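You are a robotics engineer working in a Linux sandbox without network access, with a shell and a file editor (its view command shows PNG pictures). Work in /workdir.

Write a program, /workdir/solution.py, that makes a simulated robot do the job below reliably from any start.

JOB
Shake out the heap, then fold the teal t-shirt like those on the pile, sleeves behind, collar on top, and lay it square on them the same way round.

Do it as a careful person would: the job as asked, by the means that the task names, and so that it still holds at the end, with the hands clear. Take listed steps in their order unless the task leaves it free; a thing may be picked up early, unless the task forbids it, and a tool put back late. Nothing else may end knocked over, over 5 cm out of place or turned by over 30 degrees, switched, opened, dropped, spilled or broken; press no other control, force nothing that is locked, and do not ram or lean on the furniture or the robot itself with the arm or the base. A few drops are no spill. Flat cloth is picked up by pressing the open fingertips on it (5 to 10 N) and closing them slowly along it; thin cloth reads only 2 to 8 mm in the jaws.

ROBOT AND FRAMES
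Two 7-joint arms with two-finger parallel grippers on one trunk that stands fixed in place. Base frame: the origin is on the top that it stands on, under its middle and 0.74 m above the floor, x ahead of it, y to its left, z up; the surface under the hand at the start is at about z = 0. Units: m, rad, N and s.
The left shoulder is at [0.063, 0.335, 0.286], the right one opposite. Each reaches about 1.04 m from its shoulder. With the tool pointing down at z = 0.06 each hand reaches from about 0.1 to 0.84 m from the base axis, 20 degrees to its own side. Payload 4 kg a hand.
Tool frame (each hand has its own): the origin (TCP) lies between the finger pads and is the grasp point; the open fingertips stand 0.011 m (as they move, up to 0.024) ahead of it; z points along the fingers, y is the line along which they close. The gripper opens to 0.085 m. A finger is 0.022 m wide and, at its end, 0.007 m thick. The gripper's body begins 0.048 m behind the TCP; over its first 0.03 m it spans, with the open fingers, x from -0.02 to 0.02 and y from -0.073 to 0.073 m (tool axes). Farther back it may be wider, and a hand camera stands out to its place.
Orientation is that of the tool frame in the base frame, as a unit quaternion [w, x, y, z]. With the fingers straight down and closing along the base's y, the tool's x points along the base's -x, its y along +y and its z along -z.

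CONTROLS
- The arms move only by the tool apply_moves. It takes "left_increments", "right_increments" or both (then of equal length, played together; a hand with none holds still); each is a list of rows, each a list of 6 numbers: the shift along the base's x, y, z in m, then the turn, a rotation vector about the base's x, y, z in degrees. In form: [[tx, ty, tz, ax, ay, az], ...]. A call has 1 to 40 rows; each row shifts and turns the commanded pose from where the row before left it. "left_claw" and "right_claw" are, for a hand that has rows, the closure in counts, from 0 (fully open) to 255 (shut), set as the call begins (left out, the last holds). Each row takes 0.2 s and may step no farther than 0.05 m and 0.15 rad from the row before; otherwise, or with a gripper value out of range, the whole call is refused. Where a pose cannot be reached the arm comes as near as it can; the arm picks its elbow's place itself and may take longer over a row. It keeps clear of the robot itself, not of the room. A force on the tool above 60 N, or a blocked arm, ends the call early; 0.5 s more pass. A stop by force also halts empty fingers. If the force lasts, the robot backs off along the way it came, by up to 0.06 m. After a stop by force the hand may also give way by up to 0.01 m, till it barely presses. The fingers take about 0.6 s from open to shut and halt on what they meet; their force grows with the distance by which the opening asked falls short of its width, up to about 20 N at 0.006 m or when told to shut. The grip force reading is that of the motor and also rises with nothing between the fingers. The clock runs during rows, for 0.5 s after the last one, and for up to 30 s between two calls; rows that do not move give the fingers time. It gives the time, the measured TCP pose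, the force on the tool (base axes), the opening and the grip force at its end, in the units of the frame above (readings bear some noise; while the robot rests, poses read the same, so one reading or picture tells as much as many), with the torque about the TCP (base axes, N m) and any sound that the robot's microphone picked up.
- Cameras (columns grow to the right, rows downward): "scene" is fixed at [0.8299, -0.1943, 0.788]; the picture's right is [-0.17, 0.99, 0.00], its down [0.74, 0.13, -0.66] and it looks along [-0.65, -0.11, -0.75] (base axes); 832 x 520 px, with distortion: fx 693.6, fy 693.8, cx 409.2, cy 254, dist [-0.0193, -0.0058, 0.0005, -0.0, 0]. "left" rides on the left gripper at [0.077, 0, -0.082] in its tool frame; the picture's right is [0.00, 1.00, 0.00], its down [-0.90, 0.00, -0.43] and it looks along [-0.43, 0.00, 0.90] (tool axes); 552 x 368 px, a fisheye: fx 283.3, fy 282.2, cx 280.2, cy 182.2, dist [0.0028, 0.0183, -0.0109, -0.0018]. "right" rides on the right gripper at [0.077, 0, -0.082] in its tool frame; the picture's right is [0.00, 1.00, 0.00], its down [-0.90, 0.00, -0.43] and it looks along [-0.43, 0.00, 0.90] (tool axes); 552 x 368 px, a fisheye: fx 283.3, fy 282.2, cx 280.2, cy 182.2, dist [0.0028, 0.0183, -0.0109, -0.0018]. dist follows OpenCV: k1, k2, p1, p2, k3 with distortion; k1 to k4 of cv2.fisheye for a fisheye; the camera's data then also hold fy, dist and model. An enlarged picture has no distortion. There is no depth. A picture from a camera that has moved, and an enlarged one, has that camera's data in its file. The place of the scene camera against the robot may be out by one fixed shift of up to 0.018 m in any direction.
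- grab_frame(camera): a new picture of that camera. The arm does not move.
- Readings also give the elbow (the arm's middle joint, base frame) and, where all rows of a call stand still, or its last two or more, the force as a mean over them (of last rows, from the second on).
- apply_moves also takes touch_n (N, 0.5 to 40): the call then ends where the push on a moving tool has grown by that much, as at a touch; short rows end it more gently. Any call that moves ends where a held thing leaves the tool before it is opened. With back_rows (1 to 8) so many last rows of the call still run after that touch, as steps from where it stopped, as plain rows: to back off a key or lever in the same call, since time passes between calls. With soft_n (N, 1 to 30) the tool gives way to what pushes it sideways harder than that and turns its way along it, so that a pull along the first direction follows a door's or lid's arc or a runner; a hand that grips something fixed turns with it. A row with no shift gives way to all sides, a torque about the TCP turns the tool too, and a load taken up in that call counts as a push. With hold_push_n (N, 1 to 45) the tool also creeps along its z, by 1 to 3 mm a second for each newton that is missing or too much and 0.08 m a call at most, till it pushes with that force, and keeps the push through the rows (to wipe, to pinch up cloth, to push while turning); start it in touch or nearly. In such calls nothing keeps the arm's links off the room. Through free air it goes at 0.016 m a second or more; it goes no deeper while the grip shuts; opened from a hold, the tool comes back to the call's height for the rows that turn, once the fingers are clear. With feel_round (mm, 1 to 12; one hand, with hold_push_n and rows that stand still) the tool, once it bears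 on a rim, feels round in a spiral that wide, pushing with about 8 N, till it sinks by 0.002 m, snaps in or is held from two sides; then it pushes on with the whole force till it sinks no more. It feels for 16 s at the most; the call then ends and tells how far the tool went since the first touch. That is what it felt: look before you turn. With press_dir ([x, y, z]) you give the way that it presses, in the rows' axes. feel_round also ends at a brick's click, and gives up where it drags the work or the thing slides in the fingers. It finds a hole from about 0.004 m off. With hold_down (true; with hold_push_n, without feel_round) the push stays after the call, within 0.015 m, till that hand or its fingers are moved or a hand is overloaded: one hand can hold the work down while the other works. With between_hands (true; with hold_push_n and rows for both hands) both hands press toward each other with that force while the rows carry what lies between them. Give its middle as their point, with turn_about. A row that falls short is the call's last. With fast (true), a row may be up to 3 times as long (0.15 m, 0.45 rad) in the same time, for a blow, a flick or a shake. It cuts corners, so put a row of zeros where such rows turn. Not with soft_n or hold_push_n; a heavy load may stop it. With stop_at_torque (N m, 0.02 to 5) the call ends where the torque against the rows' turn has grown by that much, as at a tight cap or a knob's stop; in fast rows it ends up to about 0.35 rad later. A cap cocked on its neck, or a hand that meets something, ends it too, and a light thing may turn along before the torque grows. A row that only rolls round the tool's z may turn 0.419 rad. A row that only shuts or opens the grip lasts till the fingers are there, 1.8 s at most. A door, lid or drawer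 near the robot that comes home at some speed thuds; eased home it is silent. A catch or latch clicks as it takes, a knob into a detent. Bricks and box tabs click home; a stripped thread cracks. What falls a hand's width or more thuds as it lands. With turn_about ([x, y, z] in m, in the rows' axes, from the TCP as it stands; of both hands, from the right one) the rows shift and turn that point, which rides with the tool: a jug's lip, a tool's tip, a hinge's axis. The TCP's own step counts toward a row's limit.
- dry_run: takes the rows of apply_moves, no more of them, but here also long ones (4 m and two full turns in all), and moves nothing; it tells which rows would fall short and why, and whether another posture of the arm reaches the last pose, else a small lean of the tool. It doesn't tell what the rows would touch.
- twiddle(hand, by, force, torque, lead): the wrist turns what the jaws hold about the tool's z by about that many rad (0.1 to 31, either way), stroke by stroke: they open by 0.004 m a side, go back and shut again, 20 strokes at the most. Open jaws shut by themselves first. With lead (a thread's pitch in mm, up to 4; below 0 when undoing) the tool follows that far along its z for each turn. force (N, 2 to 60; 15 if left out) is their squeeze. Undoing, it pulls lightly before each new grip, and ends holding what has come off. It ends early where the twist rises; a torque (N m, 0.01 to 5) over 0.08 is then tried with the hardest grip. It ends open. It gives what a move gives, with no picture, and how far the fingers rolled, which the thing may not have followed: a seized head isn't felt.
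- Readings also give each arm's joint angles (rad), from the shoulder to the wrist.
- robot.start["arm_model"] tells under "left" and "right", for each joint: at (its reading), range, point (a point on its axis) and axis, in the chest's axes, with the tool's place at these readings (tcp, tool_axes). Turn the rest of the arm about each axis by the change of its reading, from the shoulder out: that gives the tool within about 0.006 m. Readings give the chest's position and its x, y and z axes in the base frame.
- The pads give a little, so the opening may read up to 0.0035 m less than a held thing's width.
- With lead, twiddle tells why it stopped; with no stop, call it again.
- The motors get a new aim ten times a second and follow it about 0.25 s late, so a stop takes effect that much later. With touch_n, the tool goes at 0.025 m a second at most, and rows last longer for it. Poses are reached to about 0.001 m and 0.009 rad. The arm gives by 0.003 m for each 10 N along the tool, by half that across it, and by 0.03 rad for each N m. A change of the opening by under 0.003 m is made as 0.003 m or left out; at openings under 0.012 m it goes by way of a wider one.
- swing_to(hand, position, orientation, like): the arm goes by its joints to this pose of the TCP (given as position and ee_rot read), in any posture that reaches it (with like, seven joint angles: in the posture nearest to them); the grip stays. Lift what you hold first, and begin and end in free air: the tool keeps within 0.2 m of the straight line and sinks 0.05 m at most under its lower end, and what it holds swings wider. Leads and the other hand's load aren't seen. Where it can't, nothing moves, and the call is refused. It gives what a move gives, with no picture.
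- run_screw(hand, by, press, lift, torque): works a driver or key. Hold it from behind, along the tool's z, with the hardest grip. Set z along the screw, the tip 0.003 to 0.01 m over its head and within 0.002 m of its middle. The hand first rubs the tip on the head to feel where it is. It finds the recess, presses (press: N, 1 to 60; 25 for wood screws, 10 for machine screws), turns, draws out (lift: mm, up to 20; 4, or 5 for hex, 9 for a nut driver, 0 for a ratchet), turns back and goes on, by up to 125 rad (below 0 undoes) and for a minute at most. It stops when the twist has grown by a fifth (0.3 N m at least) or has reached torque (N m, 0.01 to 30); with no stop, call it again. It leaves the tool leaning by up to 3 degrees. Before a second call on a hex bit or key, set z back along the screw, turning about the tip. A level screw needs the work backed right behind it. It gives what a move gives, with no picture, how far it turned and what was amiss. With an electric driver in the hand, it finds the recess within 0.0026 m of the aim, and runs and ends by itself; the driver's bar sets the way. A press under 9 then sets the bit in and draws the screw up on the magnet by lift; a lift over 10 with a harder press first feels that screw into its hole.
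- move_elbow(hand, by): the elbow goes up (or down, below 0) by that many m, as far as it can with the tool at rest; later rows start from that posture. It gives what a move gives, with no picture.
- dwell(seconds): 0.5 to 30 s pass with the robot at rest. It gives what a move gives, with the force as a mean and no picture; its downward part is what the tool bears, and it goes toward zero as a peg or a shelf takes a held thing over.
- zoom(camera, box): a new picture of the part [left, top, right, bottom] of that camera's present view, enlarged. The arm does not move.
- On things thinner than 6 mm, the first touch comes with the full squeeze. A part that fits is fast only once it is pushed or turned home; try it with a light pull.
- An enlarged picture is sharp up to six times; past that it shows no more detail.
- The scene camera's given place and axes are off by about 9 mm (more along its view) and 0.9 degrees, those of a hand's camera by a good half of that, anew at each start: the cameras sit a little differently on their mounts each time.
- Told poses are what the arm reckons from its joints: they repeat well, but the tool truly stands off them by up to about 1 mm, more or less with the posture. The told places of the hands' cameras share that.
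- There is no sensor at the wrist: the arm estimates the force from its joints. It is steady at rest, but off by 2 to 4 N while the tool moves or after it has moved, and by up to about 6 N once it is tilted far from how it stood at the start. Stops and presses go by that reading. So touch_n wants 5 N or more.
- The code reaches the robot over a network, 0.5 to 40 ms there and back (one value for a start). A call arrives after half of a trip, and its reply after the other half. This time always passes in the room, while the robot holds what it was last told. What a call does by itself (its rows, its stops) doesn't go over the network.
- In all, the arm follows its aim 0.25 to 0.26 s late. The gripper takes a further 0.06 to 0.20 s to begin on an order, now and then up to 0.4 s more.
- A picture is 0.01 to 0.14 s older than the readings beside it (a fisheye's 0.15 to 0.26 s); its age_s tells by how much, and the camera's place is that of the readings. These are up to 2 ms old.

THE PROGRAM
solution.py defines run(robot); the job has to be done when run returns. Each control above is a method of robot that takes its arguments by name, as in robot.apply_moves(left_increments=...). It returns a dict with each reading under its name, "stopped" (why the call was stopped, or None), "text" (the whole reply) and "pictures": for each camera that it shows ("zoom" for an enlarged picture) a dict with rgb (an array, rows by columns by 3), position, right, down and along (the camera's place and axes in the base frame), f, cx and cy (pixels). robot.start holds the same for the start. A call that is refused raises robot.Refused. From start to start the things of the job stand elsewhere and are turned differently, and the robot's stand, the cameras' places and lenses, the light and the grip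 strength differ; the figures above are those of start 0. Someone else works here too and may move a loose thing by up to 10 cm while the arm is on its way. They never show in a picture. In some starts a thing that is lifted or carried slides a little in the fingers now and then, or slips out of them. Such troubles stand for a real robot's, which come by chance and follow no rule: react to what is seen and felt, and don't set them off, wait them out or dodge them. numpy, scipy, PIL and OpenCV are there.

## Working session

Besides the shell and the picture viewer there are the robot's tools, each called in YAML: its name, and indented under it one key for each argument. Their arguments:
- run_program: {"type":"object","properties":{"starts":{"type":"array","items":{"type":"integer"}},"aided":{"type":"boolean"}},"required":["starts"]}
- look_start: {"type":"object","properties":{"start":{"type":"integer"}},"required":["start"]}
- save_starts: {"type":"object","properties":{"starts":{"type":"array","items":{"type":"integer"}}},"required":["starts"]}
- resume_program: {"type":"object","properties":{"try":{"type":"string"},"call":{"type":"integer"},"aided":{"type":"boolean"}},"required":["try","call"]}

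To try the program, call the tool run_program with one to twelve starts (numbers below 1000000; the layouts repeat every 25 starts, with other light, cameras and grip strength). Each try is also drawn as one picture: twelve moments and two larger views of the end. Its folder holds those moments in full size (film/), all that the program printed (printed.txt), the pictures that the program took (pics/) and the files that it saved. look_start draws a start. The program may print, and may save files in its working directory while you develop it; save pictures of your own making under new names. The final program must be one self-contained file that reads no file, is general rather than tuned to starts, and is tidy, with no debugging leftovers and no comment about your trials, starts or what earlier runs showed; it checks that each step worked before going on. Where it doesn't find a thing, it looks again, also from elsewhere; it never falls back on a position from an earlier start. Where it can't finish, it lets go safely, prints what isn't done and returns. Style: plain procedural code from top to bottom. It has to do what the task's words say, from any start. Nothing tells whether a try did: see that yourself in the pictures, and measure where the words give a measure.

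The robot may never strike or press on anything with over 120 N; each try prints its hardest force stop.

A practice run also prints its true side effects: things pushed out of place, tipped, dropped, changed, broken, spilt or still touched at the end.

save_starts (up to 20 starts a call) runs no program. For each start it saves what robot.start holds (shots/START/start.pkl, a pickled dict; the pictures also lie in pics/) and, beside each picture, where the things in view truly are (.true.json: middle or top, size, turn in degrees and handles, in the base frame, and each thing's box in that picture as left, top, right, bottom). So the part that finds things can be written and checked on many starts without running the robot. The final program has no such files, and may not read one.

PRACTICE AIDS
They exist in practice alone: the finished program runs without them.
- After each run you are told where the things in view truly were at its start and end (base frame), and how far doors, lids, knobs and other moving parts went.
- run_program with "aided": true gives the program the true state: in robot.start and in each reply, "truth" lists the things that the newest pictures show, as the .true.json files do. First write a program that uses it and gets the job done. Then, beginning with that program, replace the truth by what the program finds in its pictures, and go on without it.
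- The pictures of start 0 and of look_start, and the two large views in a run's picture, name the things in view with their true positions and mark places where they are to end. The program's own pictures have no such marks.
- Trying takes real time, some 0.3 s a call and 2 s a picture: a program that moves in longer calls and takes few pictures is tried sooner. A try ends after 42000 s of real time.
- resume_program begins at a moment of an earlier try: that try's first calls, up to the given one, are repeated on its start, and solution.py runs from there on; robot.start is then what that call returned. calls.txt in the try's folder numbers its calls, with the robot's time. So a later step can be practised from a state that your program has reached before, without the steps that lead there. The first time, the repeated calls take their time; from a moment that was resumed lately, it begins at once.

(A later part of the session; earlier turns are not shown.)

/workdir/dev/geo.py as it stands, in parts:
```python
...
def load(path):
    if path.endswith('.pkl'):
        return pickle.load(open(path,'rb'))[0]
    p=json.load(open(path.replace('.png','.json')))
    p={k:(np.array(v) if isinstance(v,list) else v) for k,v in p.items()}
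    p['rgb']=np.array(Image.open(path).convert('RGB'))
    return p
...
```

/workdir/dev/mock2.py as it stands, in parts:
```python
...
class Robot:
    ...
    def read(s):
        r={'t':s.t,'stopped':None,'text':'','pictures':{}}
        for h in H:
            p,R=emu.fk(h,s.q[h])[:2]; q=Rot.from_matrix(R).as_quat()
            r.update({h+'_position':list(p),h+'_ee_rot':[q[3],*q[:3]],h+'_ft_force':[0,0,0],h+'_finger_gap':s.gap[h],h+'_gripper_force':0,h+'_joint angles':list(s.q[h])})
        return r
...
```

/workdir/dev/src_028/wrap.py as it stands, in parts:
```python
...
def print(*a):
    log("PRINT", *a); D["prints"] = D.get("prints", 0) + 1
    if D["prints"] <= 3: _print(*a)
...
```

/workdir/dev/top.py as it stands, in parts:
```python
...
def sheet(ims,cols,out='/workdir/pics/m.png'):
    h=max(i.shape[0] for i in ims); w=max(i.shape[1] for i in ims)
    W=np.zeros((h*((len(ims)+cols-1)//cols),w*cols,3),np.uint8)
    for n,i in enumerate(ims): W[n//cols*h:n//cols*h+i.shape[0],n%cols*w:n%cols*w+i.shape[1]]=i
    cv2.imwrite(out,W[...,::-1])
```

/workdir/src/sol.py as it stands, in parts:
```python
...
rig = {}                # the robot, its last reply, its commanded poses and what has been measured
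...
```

View /workdir/pics/m.png

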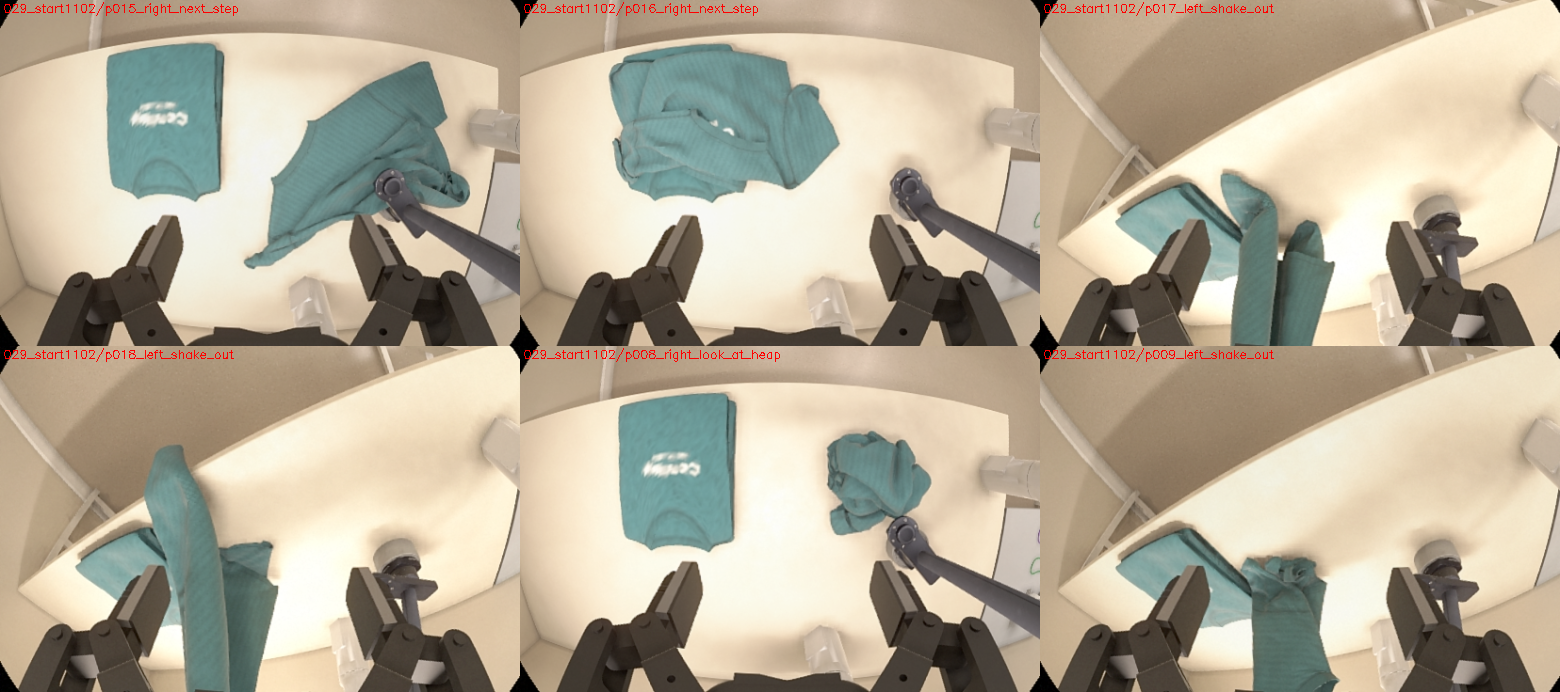

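```bash
cd /workdir/dev; cat > jaw.py <<'E'
import sys,glob,pickle
def trace(d):
    f=open(d+'/trace.pkl','rb'); out=[]
    while True:
        try: out.append(pickle.load(f))
        except Exception: return out
if __name__=='__main__':
  for d in sorted(sum([glob.glob('/workdir/runs/'+a+'*') for a in sys.argv[1:]],[])):
    T=trace(d)
    for h in ('left','right'):
        last=0
        for i,(n,k,r) in enumerate(T):
            c=k.get(h+'_claw')
            if c==255 and last!=255:
                print(d[-13:],h[0],'%5.0f'%r['t'],' '.join('%s:%.1fs/%.1f/%.0f%s'%(T[j][1].get(h+'_claw','-'),T[j][2]['t']-T[j-1][2]['t'],T[j][2][h+'_finger_gap']*1e3,T[j][2][h+'_gripper_force'],'!' if T[j][2]['stopped'] else '') for j in range(i-2,min(i+5,len(T)))))
            if c is not None: last=c
E
python jaw.py 029_start1100 029_start1108 029_start1102 029_start1109; python jaw.py 028_start1000 028_start1005 028_start1007 028_start1018
```

```text
029_start1100 l    58 210:1.2s/14.3/0 231:0.9s/7.3/5 255:5.6s/7.3/5 255:0.7s/7.3/4 255:0.9s/6.7/4 -:4.1s/6.7/4 -:7.8s/6.7/5
029_start1100 l   105 210:0.7s/54.3/5 231:5.6s/54.3/5 255:5.5s/54.3/5 255:1.3s/47.3/8 255:0.9s/23.5/1 -:4.0s/7.6/20 -:7.0s/7.6/20
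029_start1100 l   191 210:1.3s/13.7/1 231:0.9s/7.6/4 255:5.5s/7.6/4 255:0.9s/7.6/5 255:1.7s/7.6/4 -:4.0s/7.3/4 -:7.2s/7.3/4
029_start1100 l   262 210:1.2s/14.0/3 231:1.4s/10.9/8 255:1.0s/9.2/20 255:0.7s/9.2/21 255:1.1s/9.2/21 -:4.4s/8.7/21 -:7.8s/8.7/21
029_start1100 l   330 210:1.1s/14.0/1 231:1.4s/7.6/7 255:5.6s/7.6/7 255:0.7s/7.3/7 255:0.9s/7.3/8 -:4.5s/7.3/7 -:6.9s/7.3/7
029_start1100 l   435 210:1.3s/13.7/1 231:0.9s/8.1/6 255:5.5s/8.1/6 255:0.7s/8.1/5 255:1.0s/8.1/6 -:3.2s/7.6/5 -:7.0s/7.6/5
029_start1100 l   502 208:1.2s/16.0/2 231:1.0s/7.3/2 255:5.5s/7.3/2 255:1.2s/2.5/18 255:1.0s/2.5/18 -:3.3s/2.5/18 -:2.0s/2.5/18
029_start1100 r   155 206:1.3s/14.8/2 231:0.9s/8.1/5 255:5.5s/8.1/5 255:0.8s/7.3/3 255:0.9s/7.3/3 -:1.7s/6.7/3 -:1.2s/6.7/2
029_start1100 r   227 206:1.2s/13.2/1 231:1.4s/8.1/3 255:5.6s/8.1/3 255:0.7s/7.6/2 255:0.9s/7.6/2 -:4.3s/4.8/20 -:5.8s/4.8/20
029_start1100 r   294 206:1.2s/14.3/1 231:1.0s/5.9/2 255:0.9s/2.0/21 255:0.7s/2.0/21 255:1.1s/2.0/21 -:4.5s/2.0/21 -:4.9s/2.0/20
029_start1100 r   366 206:1.3s/14.0/1 231:0.9s/7.3/2 255:5.5s/7.3/3 255:0.8s/7.3/3 255:1.0s/6.7/2 -:5.4s/4.5/21 -:5.6s/4.5/21
029_start1100 r   404 210:1.3s/12.9/0 231:0.9s/6.4/1 255:0.9s/3.6/21 255:0.7s/3.6/21 255:1.0s/3.6/21 -:5.4s/3.6/21 -:2.7s/3.6/20
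029_start1100 r   468 206:1.3s/15.1/0 231:0.9s/5.9/4 255:5.6s/5.9/4 255:0.7s/5.9/4 255:1.1s/5.9/4 -:5.0s/5.9/3 -:5.8s/5.9/4
029_start1100 r   502 208:1.2s/12.9/2 231:1.0s/6.7/2 255:5.5s/6.7/2 255:1.2s/2.5/18 255:1.0s/2.5/18 -:3.3s/2.5/18 -:2.0s/2.5/19
029_start1102 l   122 206:1.2s/14.0/1 231:0.9s/7.2/3 255:1.0s/4.9/36 255:0.7s/4.9/36 255:0.9s/4.9/36 -:4.2s/5.2/36 -:5.3s/4.9/36
029_start1102 l   187 206:1.3s/15.1/1 231:1.4s/6.5/1 255:0.9s/3.6/36 255:0.7s/3.2/36 255:1.1s/3.2/36 -:4.1s/3.6/36 -:5.0s/3.2/36
029_start1102 l   268 206:1.2s/15.1/1 231:1.4s/6.5/7 255:5.5s/6.5/6 255:0.7s/6.5/6 255:1.1s/6.5/7 -:4.0s/6.8/8 -:5.3s/6.5/6
029_start1102 l   302 208:1.3s/16.0/2 231:0.9s/6.8/4 255:5.5s/6.8/3 255:1.9s/2.0/31 255:1.0s/2.0/31 -:5.4s/2.0/30 -:2.0s/2.0/31
029_start1102 l   394 206:1.3s/16.0/0 231:0.8s/7.6/0 255:1.0s/0.0/29 255:0.7s/0.0/29 255:0.9s/0.0/29 -:0.9s/0.0/30 135:1.1s/40.0/0
029_start1102 l   443 206:1.2s/16.7/0 231:0.9s/7.6/0 255:1.0s/0.0/28 255:0.7s/0.0/29 255:0.9s/0.0/29 -:0.9s/0.0/29 135:1.1s/40.0/0
029_start1102 l   491 206:1.2s/16.0/0 231:0.9s/7.9/0 255:0.9s/0.0/28 255:0.7s/0.0/28 255:0.9s/0.0/28 -:0.9s/0.0/28 135:1.2s/40.0/0
029_start1102 r    79 210:1.2s/14.4/0 231:0.9s/7.6/4 255:5.5s/7.6/4 255:1.2s/4.9/35 255:0.9s/4.9/35 -:4.5s/4.9/34 -:7.3s/4.9/34
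029_start1102 r   154 210:1.8s/14.4/0 231:0.9s/7.6/3 255:1.1s/5.2/35 255:0.7s/5.2/34 255:0.9s/5.2/35 -:4.8s/4.9/34 -:7.2s/4.9/33
029_start1102 r   224 210:1.1s/14.0/1 231:0.9s/7.9/6 255:5.5s/7.9/6 255:0.7s/7.9/6 255:0.9s/7.9/6 -:4.8s/7.6/5 -:7.3s/7.6/4
029_start1102 r   302 208:1.3s/14.0/3 231:0.9s/7.2/4 255:5.5s/7.2/4 255:1.9s/3.2/32 255:1.0s/2.9/32 -:5.4s/2.9/31 -:2.0s/2.9/30
029_start1102 r   350 210:1.2s/14.0/2 231:0.9s/7.2/5 255:5.5s/7.2/5 255:0.7s/6.8/4 255:1.7s/6.8/4 -:4.1s/7.2/4 -:8.1s/6.8/4
029_start1102 r   528 210:1.2s/15.1/2 231:1.5s/6.8/4 255:5.5s/6.8/4 255:0.7s/6.8/4 255:0.9s/6.8/4 -:4.0s/4.9/36 -:8.1s/4.9/36
029_start1108 l    61 210:0.7s/15.2/2 231:0.7s/8.5/18 255:5.5s/8.5/17 255:0.7s/8.5/17 255:0.9s/7.6/13 -:4.0s/7.1/13 -:7.2s/7.1/13
029_start1108 l   147 210:1.2s/14.0/2 231:1.4s/7.6/6 255:5.5s/7.6/6 255:0.7s/7.6/6 255:0.9s/7.6/6 -:4.0s/7.1/4 -:7.0s/7.1/4
029_start1108 l   216 210:1.2s/14.7/11 231:1.5s/11.3/21 255:0.9s/9.7/42 255:0.7s/9.7/42 255:0.9s/9.7/42 -:4.5s/9.2/42 -:7.1s/9.2/42
029_start1108 l   290 210:1.2s/14.5/2 231:0.9s/7.6/11 255:5.5s/7.6/12 255:0.7s/6.9/9 255:0.9s/6.4/7 -:3.3s/6.4/6 -:6.9s/6.4/6
029_start1108 l   404 210:1.2s/15.6/4 231:1.1s/10.3/22 255:0.9s/9.2/36 255:0.7s/9.2/36 255:0.9s/9.2/36 -:4.2s/8.7/35 -:7.0s/8.7/35
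029_start1108 l   477 210:1.2s/14.5/1 231:0.9s/7.1/10 255:5.5s/7.1/9 255:0.7s/7.1/9 255:0.9s/7.1/9 -:3.3s/6.9/8 -:7.0s/6.9/8
029_start1108 l   542 208:1.2s/12.4/2 231:0.9s/8.5/4 255:5.5s/8.5/4 255:1.2s/2.8/26 255:0.9s/2.8/26 -:4.2s/2.3/27 -:2.0s/2.3/26
029_start1108 r   109 206:0.7s/15.6/4 231:0.7s/7.1/7 255:5.5s/7.1/7 255:0.7s/6.4/5 255:2.2s/3.7/42 -:1.7s/3.7/41 -:0.9s/3.7/42
029_start1108 r   180 206:1.2s/14.7/0 231:1.4s/5.3/5 255:5.5s/5.3/4 255:0.7s/5.3/5 255:0.9s/5.3/5 -:5.3s/5.3/4 -:5.1s/5.3/4
029_start1108 r   255 206:1.2s/14.7/1 231:0.9s/6.9/3 255:0.9s/3.9/42 255:0.7s/3.9/42 255:1.7s/3.7/42 -:2.1s/3.7/41 -:1.1s/3.7/42
029_start1108 r   327 206:1.2s/14.0/5 231:1.4s/9.7/14 255:1.3s/7.6/36 255:0.7s/7.6/36 255:0.9s/7.6/35 -:5.2s/7.1/34 -:4.9s/7.6/36
029_start1108 r   371 210:1.2s/12.9/4 231:1.1s/9.2/7 255:1.1s/6.4/35 255:0.7s/6.4/34 255:0.9s/6.4/34 -:6.3s/5.5/32! -:4.2s/5.5/31
029_start1108 r   442 206:1.2s/16.3/0 231:0.7s/7.6/3 255:0.9s/4.8/41 255:0.8s/4.8/40 255:1.0s/4.8/40 -:2.2s/4.8/40 -:1.1s/4.8/41
029_start1108 r   506 206:1.2s/16.3/1 231:0.9s/7.6/2 255:0.9s/4.4/38 255:0.7s/4.4/38 255:0.9s/4.4/38 -:4.1s/3.9/38 -:5.7s/3.9/38
029_start1108 r   542 208:1.2s/13.6/2 231:0.9s/6.0/2 255:5.5s/2.3/42 255:1.2s/2.3/42 255:0.9s/2.3/42 -:4.2s/2.3/41 -:2.0s/2.3/42
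029_start1109 l    63 210:1.3s/14.5/0 231:0.9s/8.8/4 255:5.6s/8.8/4 255:0.7s/8.4/3 255:1.0s/8.0/3 -:4.0s/8.0/3 -:7.0s/8.0/2
029_start1109 l   124 208:1.3s/15.5/1 231:0.9s/8.0/2 255:0.9s/2.3/17 255:1.6s/2.3/17 255:0.9s/2.3/17 -:3.4s/2.3/17 -:2.0s/2.3/18
029_start1109 l   164 210:1.3s/15.5/3 231:1.0s/10.1/7 255:1.4s/6.3/21 255:0.8s/6.3/21 255:0.9s/6.3/21 -:4.9s/6.3/20 -:2.1s/6.3/20
029_start1109 l   206 210:1.2s/18.9/11 231:0.9s/12.0/12 255:1.5s/8.4/20 255:0.7s/8.4/20 255:0.9s/7.6/18 -:4.9s/6.7/16 -:7.1s/6.7/15
029_start1109 l   288 210:1.2s/18.1/9 231:1.5s/14.1/18 255:1.2s/12.4/27 255:0.8s/12.4/27 255:0.9s/10.7/23 -:4.1s/10.5/22 -:7.0s/10.5/21
029_start1109 l   373 210:1.2s/15.1/2 231:1.0s/10.1/4 255:1.5s/5.3/28 255:0.7s/5.3/29 255:1.0s/5.3/29 -:4.0s/4.8/29 -:7.0s/4.8/29
029_start1109 l   451 210:1.2s/15.5/3 231:1.0s/9.7/6 255:1.1s/6.7/22 255:1.5s/6.7/22 255:1.1s/6.7/21 -:3.3s/6.3/20 -:6.9s/6.3/21
029_start1109 l   527 210:1.2s/14.7/2 231:1.0s/9.2/5 255:1.4s/5.7/20 255:0.8s/5.7/19 255:0.9s/5.7/20 -:3.4s/5.3/20 -:7.0s/5.3/19
029_start1109 r    94 206:1.2s/16.0/0 231:1.0s/8.0/1 255:0.9s/4.4/24 255:0.8s/4.4/24 255:0.9s/4.4/24 -:5.0s/4.4/24 -:5.7s/4.4/23
029_start1109 r   124 208:1.3s/13.7/1 231:0.9s/8.0/2 255:0.9s/2.3/18 255:1.6s/2.3/17 255:0.9s/2.3/18 -:3.4s/2.3/18 -:2.0s/2.3/18
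029_start1109 r   164 210:1.3s/15.5/4 231:1.0s/10.1/7 255:1.4s/6.7/20 255:0.8s/6.7/20 255:0.9s/6.3/20 -:4.9s/6.3/20 -:2.1s/6.3/20
029_start1109 r   252 206:1.5s/16.8/6 231:1.5s/13.7/18 255:1.2s/12.4/29 255:0.8s/12.0/29 255:1.7s/12.0/29 -:2.3s/12.0/29 -:1.2s/12.0/29
029_start1109 r   335 206:1.3s/16.4/1 231:0.9s/7.6/3 255:5.5s/7.6/3 255:1.3s/4.0/25 255:1.1s/4.0/24 -:1.5s/4.0/24 -:1.0s/4.0/24
029_start1109 r   419 206:1.3s/16.4/4 231:0.9s/9.7/7 255:1.0s/6.7/22 255:0.7s/6.3/22 255:1.0s/6.1/20 -:2.3s/6.1/20 -:1.1s/5.7/20
029_start1109 r   496 206:1.2s/16.8/2 231:1.0s/8.8/3 255:0.9s/5.3/21 255:0.8s/4.8/20 255:0.9s/4.8/20 -:2.3s/4.8/20 -:1.1s/4.8/20
029_start1109 r   558 206:1.3s/16.4/0 231:1.1s/7.6/2 255:1.0s/3.6/25 255:0.7s/3.6/25 255:1.1s/3.6/25 -:4.6s/3.6/25
028_start1000 l    58 165:1.2s/28.4/1 210:1.2s/13.2/1 255:5.5s/6.0/11 255:0.7s/6.0/11 -:0.9s/6.0/11 -:4.0s/6.0/11 -:7.7s/6.0/11
028_start1000 l   123 -:0.9s/31.2/1 208:1.2s/14.0/1 255:5.5s/5.2/3 255:0.7s/5.2/3 -:1.6s/3.6/28 -:4.0s/3.6/28 -:2.0s/3.6/28
028_start1000 l   171 165:1.2s/29.2/1 210:1.5s/14.8/0 255:5.5s/8.0/7 255:0.8s/8.0/7 -:1.6s/8.0/7 -:5.0s/8.0/7 -:2.0s/8.0/7
028_start1000 r    91 158:1.4s/31.2/0 206:1.2s/15.6/0 255:5.6s/5.2/7 255:0.7s/5.2/7 -:0.9s/5.2/7 -:4.2s/4.8/7 -:5.7s/5.2/6
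028_start1000 r   123 -:0.9s/31.6/1 208:1.2s/16.0/1 255:5.5s/6.0/3 255:0.7s/6.0/3 -:1.6s/2.4/28 -:4.0s/2.4/28 -:2.0s/2.4/28
028_start1000 r   171 165:1.2s/30.8/3 210:1.5s/13.6/5 255:5.5s/8.0/14 255:0.8s/8.0/14 -:1.6s/7.6/12 -:5.0s/7.6/13 -:2.0s/7.6/13
028_start1005 l    59 165:1.2s/29.2/1 210:1.2s/13.6/1 255:5.5s/6.9/8 255:0.8s/6.9/8 -:0.9s/6.4/8 -:3.3s/6.9/8 -:7.0s/6.9/8
028_start1005 l   118 -:1.0s/31.3/0 208:1.2s/15.6/0 255:5.5s/6.0/2 255:0.6s/6.0/3 -:1.0s/0.0/15! -:0.9s/0.0/15 135:1.1s/40.0/0
028_start1005 l   137 -:0.9s/31.5/0 208:1.2s/16.1/1 255:5.5s/4.8/3 255:0.7s/4.8/2 -:2.1s/2.3/21 -:3.4s/2.3/22 -:2.0s/2.3/22
028_start1005 l   179 165:1.2s/29.7/2 210:1.8s/15.2/2 255:1.5s/6.4/16 255:0.7s/6.4/16 -:0.9s/6.4/16 -:5.1s/6.0/15 -:2.0s/6.0/15
028_start1005 r    88 158:1.2s/31.5/0 206:1.2s/15.2/0 255:1.7s/4.8/22 255:0.7s/4.8/22 -:0.9s/4.4/22 -:4.5s/4.4/22 -:5.1s/4.4/22
028_start1005 r   118 -:1.0s/31.5/1 208:1.2s/16.1/1 255:5.5s/7.6/3 255:0.6s/7.6/3 -:1.0s/3.2/19! -:0.9s/3.2/18 135:1.1s/40.5/0
028_start1005 r   137 -:0.9s/31.5/1 208:1.2s/16.1/1 255:5.5s/6.9/2 255:0.7s/6.9/3 -:2.1s/3.2/22 -:3.4s/3.2/22 -:2.0s/3.2/22
028_start1005 r   179 165:1.2s/30.4/3 210:1.8s/14.7/0 255:1.5s/7.6/16 255:0.7s/7.6/16 -:0.9s/7.1/16 -:5.1s/7.1/16 -:2.0s/7.1/16
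028_start1007 l    59 165:1.2s/29.3/1 210:1.2s/14.7/0 255:5.5s/8.0/6 255:0.7s/8.0/5 -:1.0s/7.3/4 -:3.2s/7.3/4 -:7.0s/7.3/4
028_start1007 l   125 -:1.0s/31.2/1 208:1.2s/16.0/2 255:5.5s/6.0/4 255:0.7s/6.0/4 -:1.0s/0.0/19! -:1.0s/0.0/20 135:1.1s/40.0/0
028_start1007 l   146 -:0.9s/31.2/0 208:1.2s/16.0/2 255:5.6s/6.5/2 255:0.7s/6.5/2 -:0.9s/0.0/16! -:0.9s/0.0/16 135:1.5s/40.0/0
028_start1007 l   198 165:1.2s/29.5/0 210:1.2s/15.2/1 255:5.5s/7.5/8 255:0.7s/7.5/8 -:1.0s/7.5/8 -:3.3s/7.5/7 -:7.1s/7.5/7
028_start1007 l   295 165:0.7s/30.5/0 210:1.2s/14.5/0 255:5.5s/6.5/6 255:0.7s/6.5/6 -:1.0s/6.5/6 -:4.0s/6.0/6 -:7.6s/6.0/6
028_start1007 r    91 158:1.2s/31.5/0 206:1.3s/16.5/0 255:5.5s/6.7/7 255:0.7s/6.7/6 -:0.9s/6.5/6 -:4.9s/6.5/6 -:5.6s/6.5/5
028_start1007 r   125 -:1.0s/31.5/1 208:1.2s/16.0/1 255:5.5s/4.7/3 255:0.7s/4.7/3 -:1.0s/2.5/25! -:1.0s/2.5/25 135:1.1s/40.5/0
028_start1007 r   146 -:0.9s/31.2/1 208:1.2s/15.2/2 255:5.6s/2.5/25 255:0.7s/2.5/24 -:0.9s/2.5/25! -:0.9s/2.5/25 135:1.5s/40.5/0
028_start1007 r   171 165:1.2s/29.5/0 210:1.2s/14.7/2 255:5.5s/7.5/5 255:0.8s/7.5/5 -:0.9s/7.3/5 -:6.8s/6.7/4 135:1.1s/40.0/0
028_start1007 r   226 158:1.2s/31.5/1 206:1.3s/16.5/2 255:1.1s/5.5/18 255:0.7s/5.5/18 -:0.9s/5.5/18 -:4.3s/5.5/17 -:5.8s/5.3/17
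028_start1007 r   265 165:1.2s/29.5/0 210:1.3s/15.2/1 255:5.5s/6.0/6 255:0.7s/6.0/5 -:0.9s/6.0/5 -:7.4s/5.5/4 135:1.6s/39.5/0
028_start1007 r   330 158:1.2s/32.0/1 206:1.2s/16.5/0 255:5.6s/6.0/4 255:0.7s/6.0/4
028_start1018 l   123 158:1.2s/25.2/9 206:1.2s/19.2/12 255:1.6s/11.6/36 255:0.7s/11.6/36 -:0.9s/10.8/32 -:3.7s/11.2/34 -:3.3s/0.0/29!
028_start1018 l   172 158:1.3s/32.4/0 206:1.2s/14.4/1 255:1.5s/3.2/36 255:0.7s/3.2/36 -:1.1s/3.2/35 -:4.9s/3.2/36 -:5.1s/3.2/36
028_start1018 l   211 165:1.2s/32.0/5 210:2.0s/16.8/7 255:1.6s/8.0/35 255:0.7s/8.0/35 -:1.0s/7.6/34 -:8.3s/7.6/33 135:1.5s/39.6/0
028_start1018 l   279 158:1.2s/32.8/0 206:1.2s/16.8/0 255:1.3s/0.0/28 255:0.8s/0.0/29 -:0.9s/0.0/29 -:0.9s/0.0/29 135:1.1s/40.0/0
028_start1018 l   328 158:1.2s/28.8/1 206:1.2s/15.2/1 255:1.4s/3.6/36 255:0.7s/3.6/36 -:0.9s/3.6/36 -:3.8s/3.6/36
028_start1018 r    71 165:1.2s/28.0/1 210:1.2s/14.4/1 255:1.1s/6.0/22 255:0.7s/6.0/23 -:1.0s/5.6/22 -:4.5s/5.2/36 -:7.3s/5.2/35
028_start1018 r   239 165:1.2s/29.2/4 210:1.2s/18.4/3 255:1.4s/11.6/34 255:0.8s/11.6/35 -:0.9s/11.6/33 -:4.0s/10.4/30 -:7.3s/10.4/30
```

```bash
cd /workdir/dev; cat > lost.py <<'E'
import sys,glob,re,os
from jaw import trace
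tot=0
for d in sorted(glob.glob('/workdir/runs/0[12]*')):
    if not os.path.exists(d+'/trace.pkl') or int(os.path.basename(d)[:3])<15: continue
    T=trace(d); tot+=1
    L={int(m.group(1)):m.group(2) for m in re.finditer(r' c(\d+)\] +(\S+ ?\S*?) \|',open(d+'/log.txt').read())}
    for i,(n,k,r) in enumerate(T):
        if r.get('stopped') and 'left the tool' in r['stopped']:
            h='left' if '(left' in r['stopped'] else 'right'
            print(d[-13:],h[0],'%5.0f'%r['t'],L.get(i+1),' '.join('%.1f/%.0f'%(T[j][2][h+'_finger_gap']*1e3,T[j][2][h+'_gripper_force']) for j in range(i-4,i+1) if h+'_finger_gap' in T[j][2]), r['stopped'][11:18])
print(tot)
E
python lost.py
```

```text
/016_start373 r    69 pinch<pinch 65.1/0 65.1/0 65.1/0 38.4/3 row 1 (
/017_start429 r   221 let_go<pinch 63.9/2 63.9/2 63.9/2 63.9/2 43.5/0 row 3 (
/017_start488 l   224 pinch<take_lowest_corner 7.1/8 7.1/8 7.1/9 0.0/32 row 3 (
/024_start743 r   142 fold_in_half<next_step 25.5/2 14.5/2 6.1/3 6.1/3 0.0/15 row 3 (
028_start1005 l   119 pinch<fold_in_half 31.3/0 15.6/0 6.0/2 6.0/3 0.0/15 row 2 (
028_start1007 l   127 pinch<fold_in_half 31.2/1 16.0/2 6.0/4 6.0/4 0.0/19 row 2 (
028_start1007 l   147 pinch<fold_in_half 31.2/0 16.0/2 6.5/2 6.5/2 0.0/16 row 2 (
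028_start1018 l   131 shake_out<next_step 11.6/36 11.6/36 10.8/32 11.2/34 0.0/29 row 13 
029_start1101 l   361 shake<shake 6.6/4 6.6/5 6.6/4 6.6/4 0.0/17 row 14 
029_start1105 r   195 shake_out<next_step 8.1/4 7.5/3 7.5/3 4.9/26 0.0/10 row 19 
029_start1107 l   216 pinch<take_lowest_corner 7.1/5 7.1/5 7.1/5 0.0/18 row 3 (
029_start1108 l   323 pinch<take_lowest_corner 6.4/6 6.4/7 6.0/5 6.0/5 0.0/30 row 1 (
149
```

```bash
cd /workdir/dev; cat > tr2.py <<'E'
import sys,glob,re,pickle,os; import numpy as np
np.set_printoptions(precision=2,suppress=True,linewidth=200)
want=sys.argv[1]
for d in sorted(sum([glob.glob('/workdir/runs/'+a+'*') for a in sys.argv[2:]],[])):
    fs=sorted(glob.glob(d+'/p*_shake_out.pkl'))
    if not fs: continue
    p,T=pickle.load(open(fs[0],'rb')); rig=p['rig']
    if want!='NB'[int(rig['behind'])]: continue
    t=[t for t in T if 'own_corners' in t]
    log=open(d+'/log.txt').read(); sh=re.findall(r'-> find_shoulders (.)',log); g=re.findall(r'-> grip_on_tip (.*)',log); sp=re.findall(r'-> take_lowest_corner (.*)',log)
    tcp,F=rig['aim'][rig['lead']]; tip=tcp+0.024*F[:,2]
    u=np.array(rig['landing'])-tip[:2]; u/=np.linalg.norm(u); R=np.array([u,[-u[1],u[0]]])
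    s=''
    if t:
        C=np.array(t[0]['own_corners']); 
        s=' '.join(n+str(R@(c[:2]-tip[:2])) for n,c in zip('hhssn',list(C)+[np.array(t[0]['neck'])]))+' nz %.2f'%(tip[2]-t[0]['neck'][2])
    print(d[-13:],'OK ' if sh[:1]==['{'] else 'BAD',sp[:1],g[:1],'y%4.0f'%np.degrees(np.arctan2(*(R@F[:2,1])[::-1])),s)
E
python tr2.py B 022 023 024 025 028 029; python tr2.py N 027 029
```

```text
/022_start602 BAD ['0.6924'] ['[0.2784, -0.2523, 130]'] y -79 h[ 0.18 -0.1 ] h[-0.01  0.05] s[0.01 0.  ] s[0.12 0.01] n[-0.05 -0.07] nz 0.30
/022_start603 BAD ['0.72'] ['[0.2576, -0.277, 130]'] y -79 h[0.24 0.06] h[0.05 0.01] s[-0.04 -0.01] s[ 0.06 -0.02] n[-0.05  0.05] nz 0.26
/022_start606 BAD ['0.7159'] ['[0.2639, -0.2486, 130]'] y -81 h[ 0.2  -0.09] h[0.01 0.03] s[ 0.01 -0.  ] s[0.14 0.01] n[-0.03 -0.08] nz 0.29
/022_start618 BAD ['0.6893'] ['[0.2635, -0.2451, 130]'] y -82 h[ 0.16 -0.07] h[0.01 0.05] s[ 0. -0.] s[ 0.14 -0.04] n[-0.06 -0.05] nz 0.29
/022_start627 BAD ['0.7058'] ['[0.2572, -0.267, 130]'] y -83 h[ 0.18 -0.06] h[0.05 0.05] s[ 0.01 -0.  ] s[0.14 0.04] n[-0.03 -0.08] nz 0.31
/022_start628 BAD ['0.72'] ['[0.2517, -0.2768, 130]'] y -80 h[0.27 0.03] h[0.05 0.03] s[-0.03 -0.01] s[0.06 0.01] n[-0.06  0.05] nz 0.26
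/022_start631 BAD ['0.72'] ['[0.2694, -0.2531, 130]'] y -83 h[ 0.2  -0.08] h[-0.03  0.04] s[0.01 0.  ] s[0.12 0.04] n[-0.01 -0.08] nz 0.30
/022_start643 BAD ['0.6908'] ['[0.2552, -0.2432, 130]'] y -83 h[ 0.18 -0.06] h[0.05 0.05] s[ 0.01 -0.  ] s[0.15 0.02] n[-0.04 -0.07] nz 0.30
/022_start652 BAD ['0.72'] ['[0.2693, -0.253, 130]'] y -80 h[ 0.23 -0.05] h[-0.02  0.04] s[ 0.01 -0.  ] s[0.12 0.05] n[-0.02 -0.07] nz 0.30
/022_start653 BAD ['0.72'] ['[0.2506, -0.2743, 130]'] y -80 h[0.26 0.02] h[ 0.05 -0.02] s[-0.04 -0.01] s[ 0.03 -0.03] n[0.01 0.1 ] nz 0.26
/022_start656 BAD ['0.72'] ['[0.272, -0.2521, 130]'] y -82 h[ 0.2  -0.09] h[-0.04  0.04] s[ 0.02 -0.01] s[0.11 0.04] n[-0.02 -0.08] nz 0.30
/022_start668 BAD ['0.6903'] ['[0.2612, -0.2555, 130]'] y -84 h[ 0.18 -0.08] h[0.01 0.06] s[ 0.01 -0.01] s[0.14 0.03] n[-0.04 -0.07] nz 0.30
/023_start602 OK  ['0.641'] ['[0.2461, -0.2341, 130]'] y -85 h[ 0.12 -0.11] h[-0.    0.01] s[ 0.02 -0.  ] s[0.07 0.03] n[-0.04 -0.07] nz 0.30
/023_start603 OK  ['0.653'] ['[0.2578, -0.2368, 130]'] y -81 h[ 0.14 -0.09] h[0.01 0.04] s[ 0.01 -0.01] s[0.06 0.02] n[-0.04 -0.09] nz 0.29
/023_start606 OK  ['0.6862'] ['[0.2518, -0.2386, 130]'] y -88 h[ 0.16 -0.08] h[-0.03  0.05] s[ 0.01 -0.01] s[0.09 0.01] n[-0.04 -0.08] nz 0.29
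/023_start618 OK  ['0.6629'] ['[0.2555, -0.2348, 130]'] y -89 h[ 0.14 -0.07] h[-0.05  0.06] s[ 0.01 -0.  ] s[0.07 0.01] n[-0.05 -0.07] nz 0.30
/023_start627 OK  ['0.6644'] ['[0.2453, -0.2373, 130]'] y -87 h[ 0.14 -0.11] h[-0.    0.06] s[ 0.01 -0.  ] s[0.07 0.03] n[-0.01 -0.09] nz 0.30
/023_start628 OK  ['0.6851'] ['[0.253, -0.2394, 130]'] y -82 h[ 0.17 -0.08] h[-0.05  0.06] s[ 0.02 -0.  ] s[0.08 0.03] n[-0.04 -0.07] nz 0.29
/023_start631 OK  ['0.6984'] ['[0.2499, -0.2346, 130]'] y -88 h[ 0.18 -0.05] h[-0.09  0.02] s[ 0.01 -0.01] s[0.06 0.03] n[-0.   -0.07] nz 0.30
/023_start643 OK  ['0.6577'] ['[0.2511, -0.2376, 130]'] y -90 h[ 0.15 -0.09] h[-0.05  0.05] s[ 0.02 -0.  ] s[ 0.08 -0.01] n[-0.07 -0.05] nz 0.30
/023_start652 OK  ['0.6887'] ['[0.2501, -0.2358, 130]'] y -85 h[ 0.17 -0.08] h[-0.07  0.04] s[ 0.02 -0.01] s[0.08 0.04] n[-0.03 -0.07] nz 0.30
/023_start653 BAD ['0.5867'] ['[0.2565, -0.2387, 130]'] y -82 h[ 0.05 -0.07] h[-0.03  0.05] s[ 0.02 -0.01] s[0.07 0.04] n[-0.01 -0.08] nz 0.29
/023_start656 OK  ['0.6559'] ['[0.2477, -0.2353, 130]'] y -89 h[ 0.13 -0.11] h[-0.    0.06] s[ 0.02 -0.  ] s[0.07 0.03] n[-0.05 -0.06] nz 0.30
/023_start668 BAD ['0.6694'] ['[0.2523, -0.2365, 130]'] y -90 h[ 0.02 -0.01] h[0.05 0.01] s[ 0.02 -0.01] s[ 0.12 -0.01] n[-0.06 -0.07] nz 0.29
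/024_start677 OK  ['0.6564'] ['[0.246, -0.2361, 130]'] y -86 h[ 0.14 -0.11] h[-0.02  0.07] s[ 0.02 -0.  ] s[ 0.08 -0.  ] n[-0.06 -0.08] nz 0.30
/024_start678 OK  ['0.6643'] ['[0.2546, -0.2362, 130]'] y -82 h[ 0.15 -0.1 ] h[-0.03  0.06] s[ 0.01 -0.01] s[0.08 0.02] n[-0.05 -0.07] nz 0.30
/024_start681 OK  ['0.6763'] ['[0.246, -0.2381, 130]'] y -89 h[ 0.15 -0.06] h[-0.06  0.04] s[ 0.01 -0.01] s[0.07 0.01] n[-0.05 -0.06] nz 0.30
/024_start693 OK  ['0.6598'] ['[0.2551, -0.2351, 130]'] y -89 h[ 0.14 -0.09] h[-0.04  0.06] s[ 0.01 -0.  ] s[0.06 0.01] n[-0.05 -0.07] nz 0.29
/024_start702 BAD ['0.669'] ['[0.2527, -0.2322, 130]'] y -85 h[ 0.15 -0.11] h[0.01 0.05] s[ 0.01 -0.  ] s[ 0.05 -0.06] n[-0.08 -0.05] nz 0.29
/024_start703 OK  ['0.6965'] ['[0.253, -0.2376, 130]'] y -82 h[ 0.17 -0.06] h[-0.04  0.03] s[ 0.02 -0.  ] s[0.06 0.04] n[-0.02 -0.07] nz 0.30
/024_start706 OK  ['0.6676'] ['[0.2526, -0.2321, 130]'] y -88 h[ 0.15 -0.06] h[ 0.02 -0.  ] s[ 0.01 -0.  ] s[0.09 0.03] n[ 0.   -0.08] nz 0.33
/024_start718 OK  ['0.6316'] ['[0.2533, -0.2373, 130]'] y -90 h[ 0.11 -0.11] h[0.01 0.02] s[ 0.02 -0.01] s[0.07 0.03] n[-0.03 -0.08] nz 0.30
/024_start727 OK  ['0.6587'] ['[0.2488, -0.2299, 130]'] y -85 h[ 0.13 -0.1 ] h[-0.01  0.02] s[ 0.01 -0.  ] s[ 0.07 -0.01] n[-0.06 -0.07] nz 0.30
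/024_start728 OK  ['0.6519'] ['[0.2569, -0.2339, 130]'] y -81 h[ 0.14 -0.11] h[0.02 0.01] s[ 0.01 -0.  ] s[0.08 0.05] n[-0.02 -0.08] nz 0.30
/024_start731 OK  ['0.6468'] ['[0.2511, -0.2333, 130]'] y -88 h[ 0.12 -0.11] h[0.01 0.04] s[ 0.02 -0.  ] s[0.07 0.03] n[-0.06 -0.07] nz 0.30
/024_start743 OK  ['0.661'] ['[0.2551, -0.2353, 130]'] y -89 h[ 0.14 -0.07] h[-0.02  0.05] s[ 0.02 -0.  ] s[0.07 0.01] n[-0.06 -0.06] nz 0.30
/025_start752 OK  ['0.6646'] ['[0.2468, -0.2359, 130]'] y -86 h[ 0.14 -0.12] h[-0.01  0.06] s[ 0.02 -0.  ] s[0.07 0.03] n[-0.03 -0.08] nz 0.30
/025_start753 OK  ['0.6517'] ['[0.2548, -0.238, 130]'] y -81 h[ 0.14 -0.11] h[-0.01  0.04] s[ 0.02 -0.01] s[0.09 0.02] n[-0.03 -0.08] nz 0.29
/025_start756 OK  ['0.6618'] ['[0.2431, -0.2394, 130]'] y -89 h[ 0.13 -0.1 ] h[-0.03  0.07] s[ 0.01 -0.  ] s[0.07 0.02] n[-0.05 -0.07] nz 0.30
/025_start768 OK  ['0.6624'] ['[0.2572, -0.2355, 130]'] y -90 h[ 0.13 -0.1 ] h[ 0.02 -0.01] s[ 0.01 -0.  ] s[0.08 0.04] n[-0.04 -0.08] nz 0.30
/025_start777 OK  ['0.6867'] ['[0.2467, -0.2343, 130]'] y -86 h[ 0.16 -0.08] h[-0.07  0.05] s[ 0.02 -0.01] s[0.08 0.03] n[-0.03 -0.07] nz 0.30
/025_start781 OK  ['0.6688'] ['[0.2506, -0.2385, 130]'] y -90 h[ 0.17 -0.08] h[-0.05  0.05] s[ 0.02 -0.01] s[ 0.08 -0.  ] n[-0.05 -0.07] nz 0.29
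/025_start793 OK  ['0.6451'] ['[0.2579, -0.235, 130]'] y -90 h[ 0.12 -0.12] h[-0.01  0.04] s[ 0.01 -0.  ] s[ 0.03 -0.06] n[-0.1  -0.02] nz 0.29
028_start1002 OK  ['0.6544'] ['[0.2474, -0.239, 130]'] y -87 
028_start1003 OK  ['0.6668'] ['[0.2582, -0.2371, 130]'] y -83 
028_start1006 OK  ['0.6692'] ['[0.2539, -0.2346, 130]'] y -88 
028_start1018 BAD ['0.5633'] ['[0.2517, -0.2406, 130]'] y -91 
029_start1102 BAD ['0.7052'] ['[0.2541, -0.2365, 130]'] y -87 h[ 0.02 -0.05] h[-0.03  0.05] s[ 0.01 -0.  ] s[0.09 0.03] n[-0.05 -0.08] nz 0.29
029_start1103 BAD ['0.3988'] ['[0.2548, -0.2361, 130]'] y -82 h[-0.03 -0.06] h[-0.01 -0.01] s[-0.06  0.07] s[-0.12  0.  ] n[0.06 0.01] nz 0.34
029_start1106 OK  ['0.6766'] ['[0.2531, -0.2373, 130]'] y -90 h[ 0.16 -0.09] h[-0.02  0.05] s[ 0.01 -0.01] s[0.08 0.01] n[-0.05 -0.06] nz 0.30
029_start1118 BAD ['0.6281'] ['[0.2596, -0.2371, 130]'] y -90 h[ 0.09 -0.08] h[-0.    0.06] s[ 0.01 -0.  ] s[ 0.1  -0.01] n[-0.06 -0.05] nz 0.29
/027_start825 OK  ['0.6438'] ['[0.2506, -0.2325, 130]'] y -44 h[0.12 0.05] h[ 0.01 -0.04] s[-0.02 -0.01] s[ 0.05 -0.03] n[-0.08 -0.01] nz 0.27
/027_start826 OK  ['0.6621'] ['[0.2495, -0.2334, 130]'] y -44 h[0.15 0.04] h[-0.   -0.03] s[-0.01 -0.01] s[ 0.04 -0.04] n[-0.08  0.01] nz 0.27
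/027_start829 OK  ['0.6635'] ['[0.2501, -0.2343, 130]'] y -44 h[0.14 0.04] h[ 0.01 -0.02] s[-0.02 -0.01] s[ 0.04 -0.02] n[-0.07 -0.01] nz 0.25
/027_start830 OK  ['0.6549'] ['[0.2496, -0.2332, 130]'] y -44 h[0.14 0.07] h[-0.01 -0.04] s[-0.02 -0.01] s[ 0.07 -0.03] n[-0.08  0.  ] nz 0.28
/027_start832 OK  ['0.6657'] ['[0.2518, -0.2345, 130]'] y -44 h[0.15 0.04] h[-0.02 -0.02] s[-0.02 -0.01] s[ 0.03 -0.05] n[-0.07  0.04] nz 0.26
/027_start833 OK  ['0.6805'] ['[0.2491, -0.2318, 130]'] y -44 h[0.16 0.07] h[ 0.02 -0.03] s[-0.01 -0.01] s[ 0.09 -0.03] n[-0.08  0.01] nz 0.28
/027_start834 OK  ['0.654'] ['[0.25, -0.2342, 130]'] y -44 h[0.14 0.07] h[-0.01 -0.03] s[-0.01 -0.01] s[ 0.05 -0.05] n[-0.08  0.02] nz 0.26
/027_start835 OK  ['0.6494'] ['[0.2493, -0.2334, 130]'] y -44 h[0.13 0.04] h[-0.01 -0.02] s[-0.02 -0.01] s[ 0.03 -0.04] n[-0.08  0.03] nz 0.25
/027_start836 OK  ['0.6757'] ['[0.2532, -0.2355, 130]'] y -44 h[0.16 0.07] h[-0.02 -0.01] s[-0.02 -0.01] s[ 0.04 -0.03] n[-0.09 -0.  ] nz 0.26
/027_start837 OK  ['0.676'] ['[0.2512, -0.2335, 130]'] y -45 h[0.16 0.06] h[-0.   -0.03] s[-0.02 -0.01] s[ 0.05 -0.04] n[-0.08  0.  ] nz 0.26
/027_start838 OK  ['0.6457'] ['[0.2505, -0.2327, 130]'] y -44 h[0.13 0.07] h[-0.   -0.04] s[-0.01 -0.01] s[ 0.05 -0.04] n[-0.08  0.  ] nz 0.27
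/027_start839 OK  ['0.6761'] ['[0.252, -0.2345, 130]'] y -44 h[0.16 0.04] h[-0.01 -0.03] s[-0.02 -0.01] s[ 0.04 -0.05] n[-0.08  0.02] nz 0.26
029_start1100 BAD ['0.317'] ['[0.2499, -0.2325, 130]'] y -44 h[-0.11  0.04] h[-0.    0.04] s[ 0.02 -0.08] s[-0.05 -0.02] n[-0.01 -0.01] nz 0.01
029_start1101 BAD ['0.3464'] ['[0.2507, -0.2324, 130]'] y -44 h[-0.1  -0.04] h[ 0.01 -0.07] s[-0.11 -0.02] s[ 0.02 -0.08] n[ 0.01 -0.  ] nz 0.01
029_start1104 OK  ['0.6347'] ['[0.2494, -0.2332, 130]'] y -44 h[0.12 0.05] h[-0.05  0.  ] s[-0.03 -0.03] s[-0.   -0.01] n[-0.08 -0.05] nz 0.24
029_start1105 OK  ['0.6583'] ['[0.2499, -0.2346, 130]'] y -44 h[0.14 0.04] h[-0.01 -0.03] s[-0.01 -0.01] s[ 0.04 -0.04] n[-0.08  0.  ] nz 0.26
029_start1107 OK  ['0.6802'] ['[0.2492, -0.2333, 140]'] y -44 h[0.16 0.03] h[-0.01 -0.01] s[-0.01 -0.01] s[ 0.02 -0.04] n[-0.08  0.02] nz 0.26
029_start1108 BAD ['0.3457'] ['[0.2992, -0.255, 60]'] y -44 h[-0.08 -0.03] h[ 0.04 -0.04] s[ 0.   -0.04] s[-0.01 -0.05] n[ 0.07 -0.03] nz 0.32
029_start1109 OK  ['0.671'] ['[0.2492, -0.2337, 130]'] y -44 h[0.15 0.06] h[ 0.   -0.04] s[-0.02 -0.01] s[ 0.07 -0.03] n[-0.08 -0.01] nz 0.28
029_start1110 OK  ['0.663'] ['[0.2513, -0.2334, 130]'] y -44 h[0.15 0.07] h[ 0.01 -0.03] s[-0.02 -0.01] s[ 0.07 -0.02] n[-0.07 -0.01] nz 0.27
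```

```bash
cd /workdir/dev; cat > tr3.py <<'E'
import sys,glob,pickle; sys.path.insert(0,'/workdir/dev')
from top import *
ims=[]
for a in sys.argv[1:]:
    f=sorted(glob.glob('/workdir/runs/'+a+'/p*_shake_out.pkl'))[0]
    p,T=pickle.load(open(f,'rb')); im=p['rgb'][150:368,170:390]
    im=cv2.resize(np.clip(255*(im/255.)**0.6,0,255).astype(np.uint8),None,fx=1.7,fy=1.7,interpolation=cv2.INTER_CUBIC)
    cv2.putText(im,a+' e%.2f'%p['rig']['edge'],(3,12),0,0.45,(255,0,0)); ims.append(im)
sheet(ims,4)
E
python tr3.py 023_start653 023_start668 028_start1018 029_start1102 029_start1118 024_start718 024_start702 025_start777
```

```text
(no output)
```

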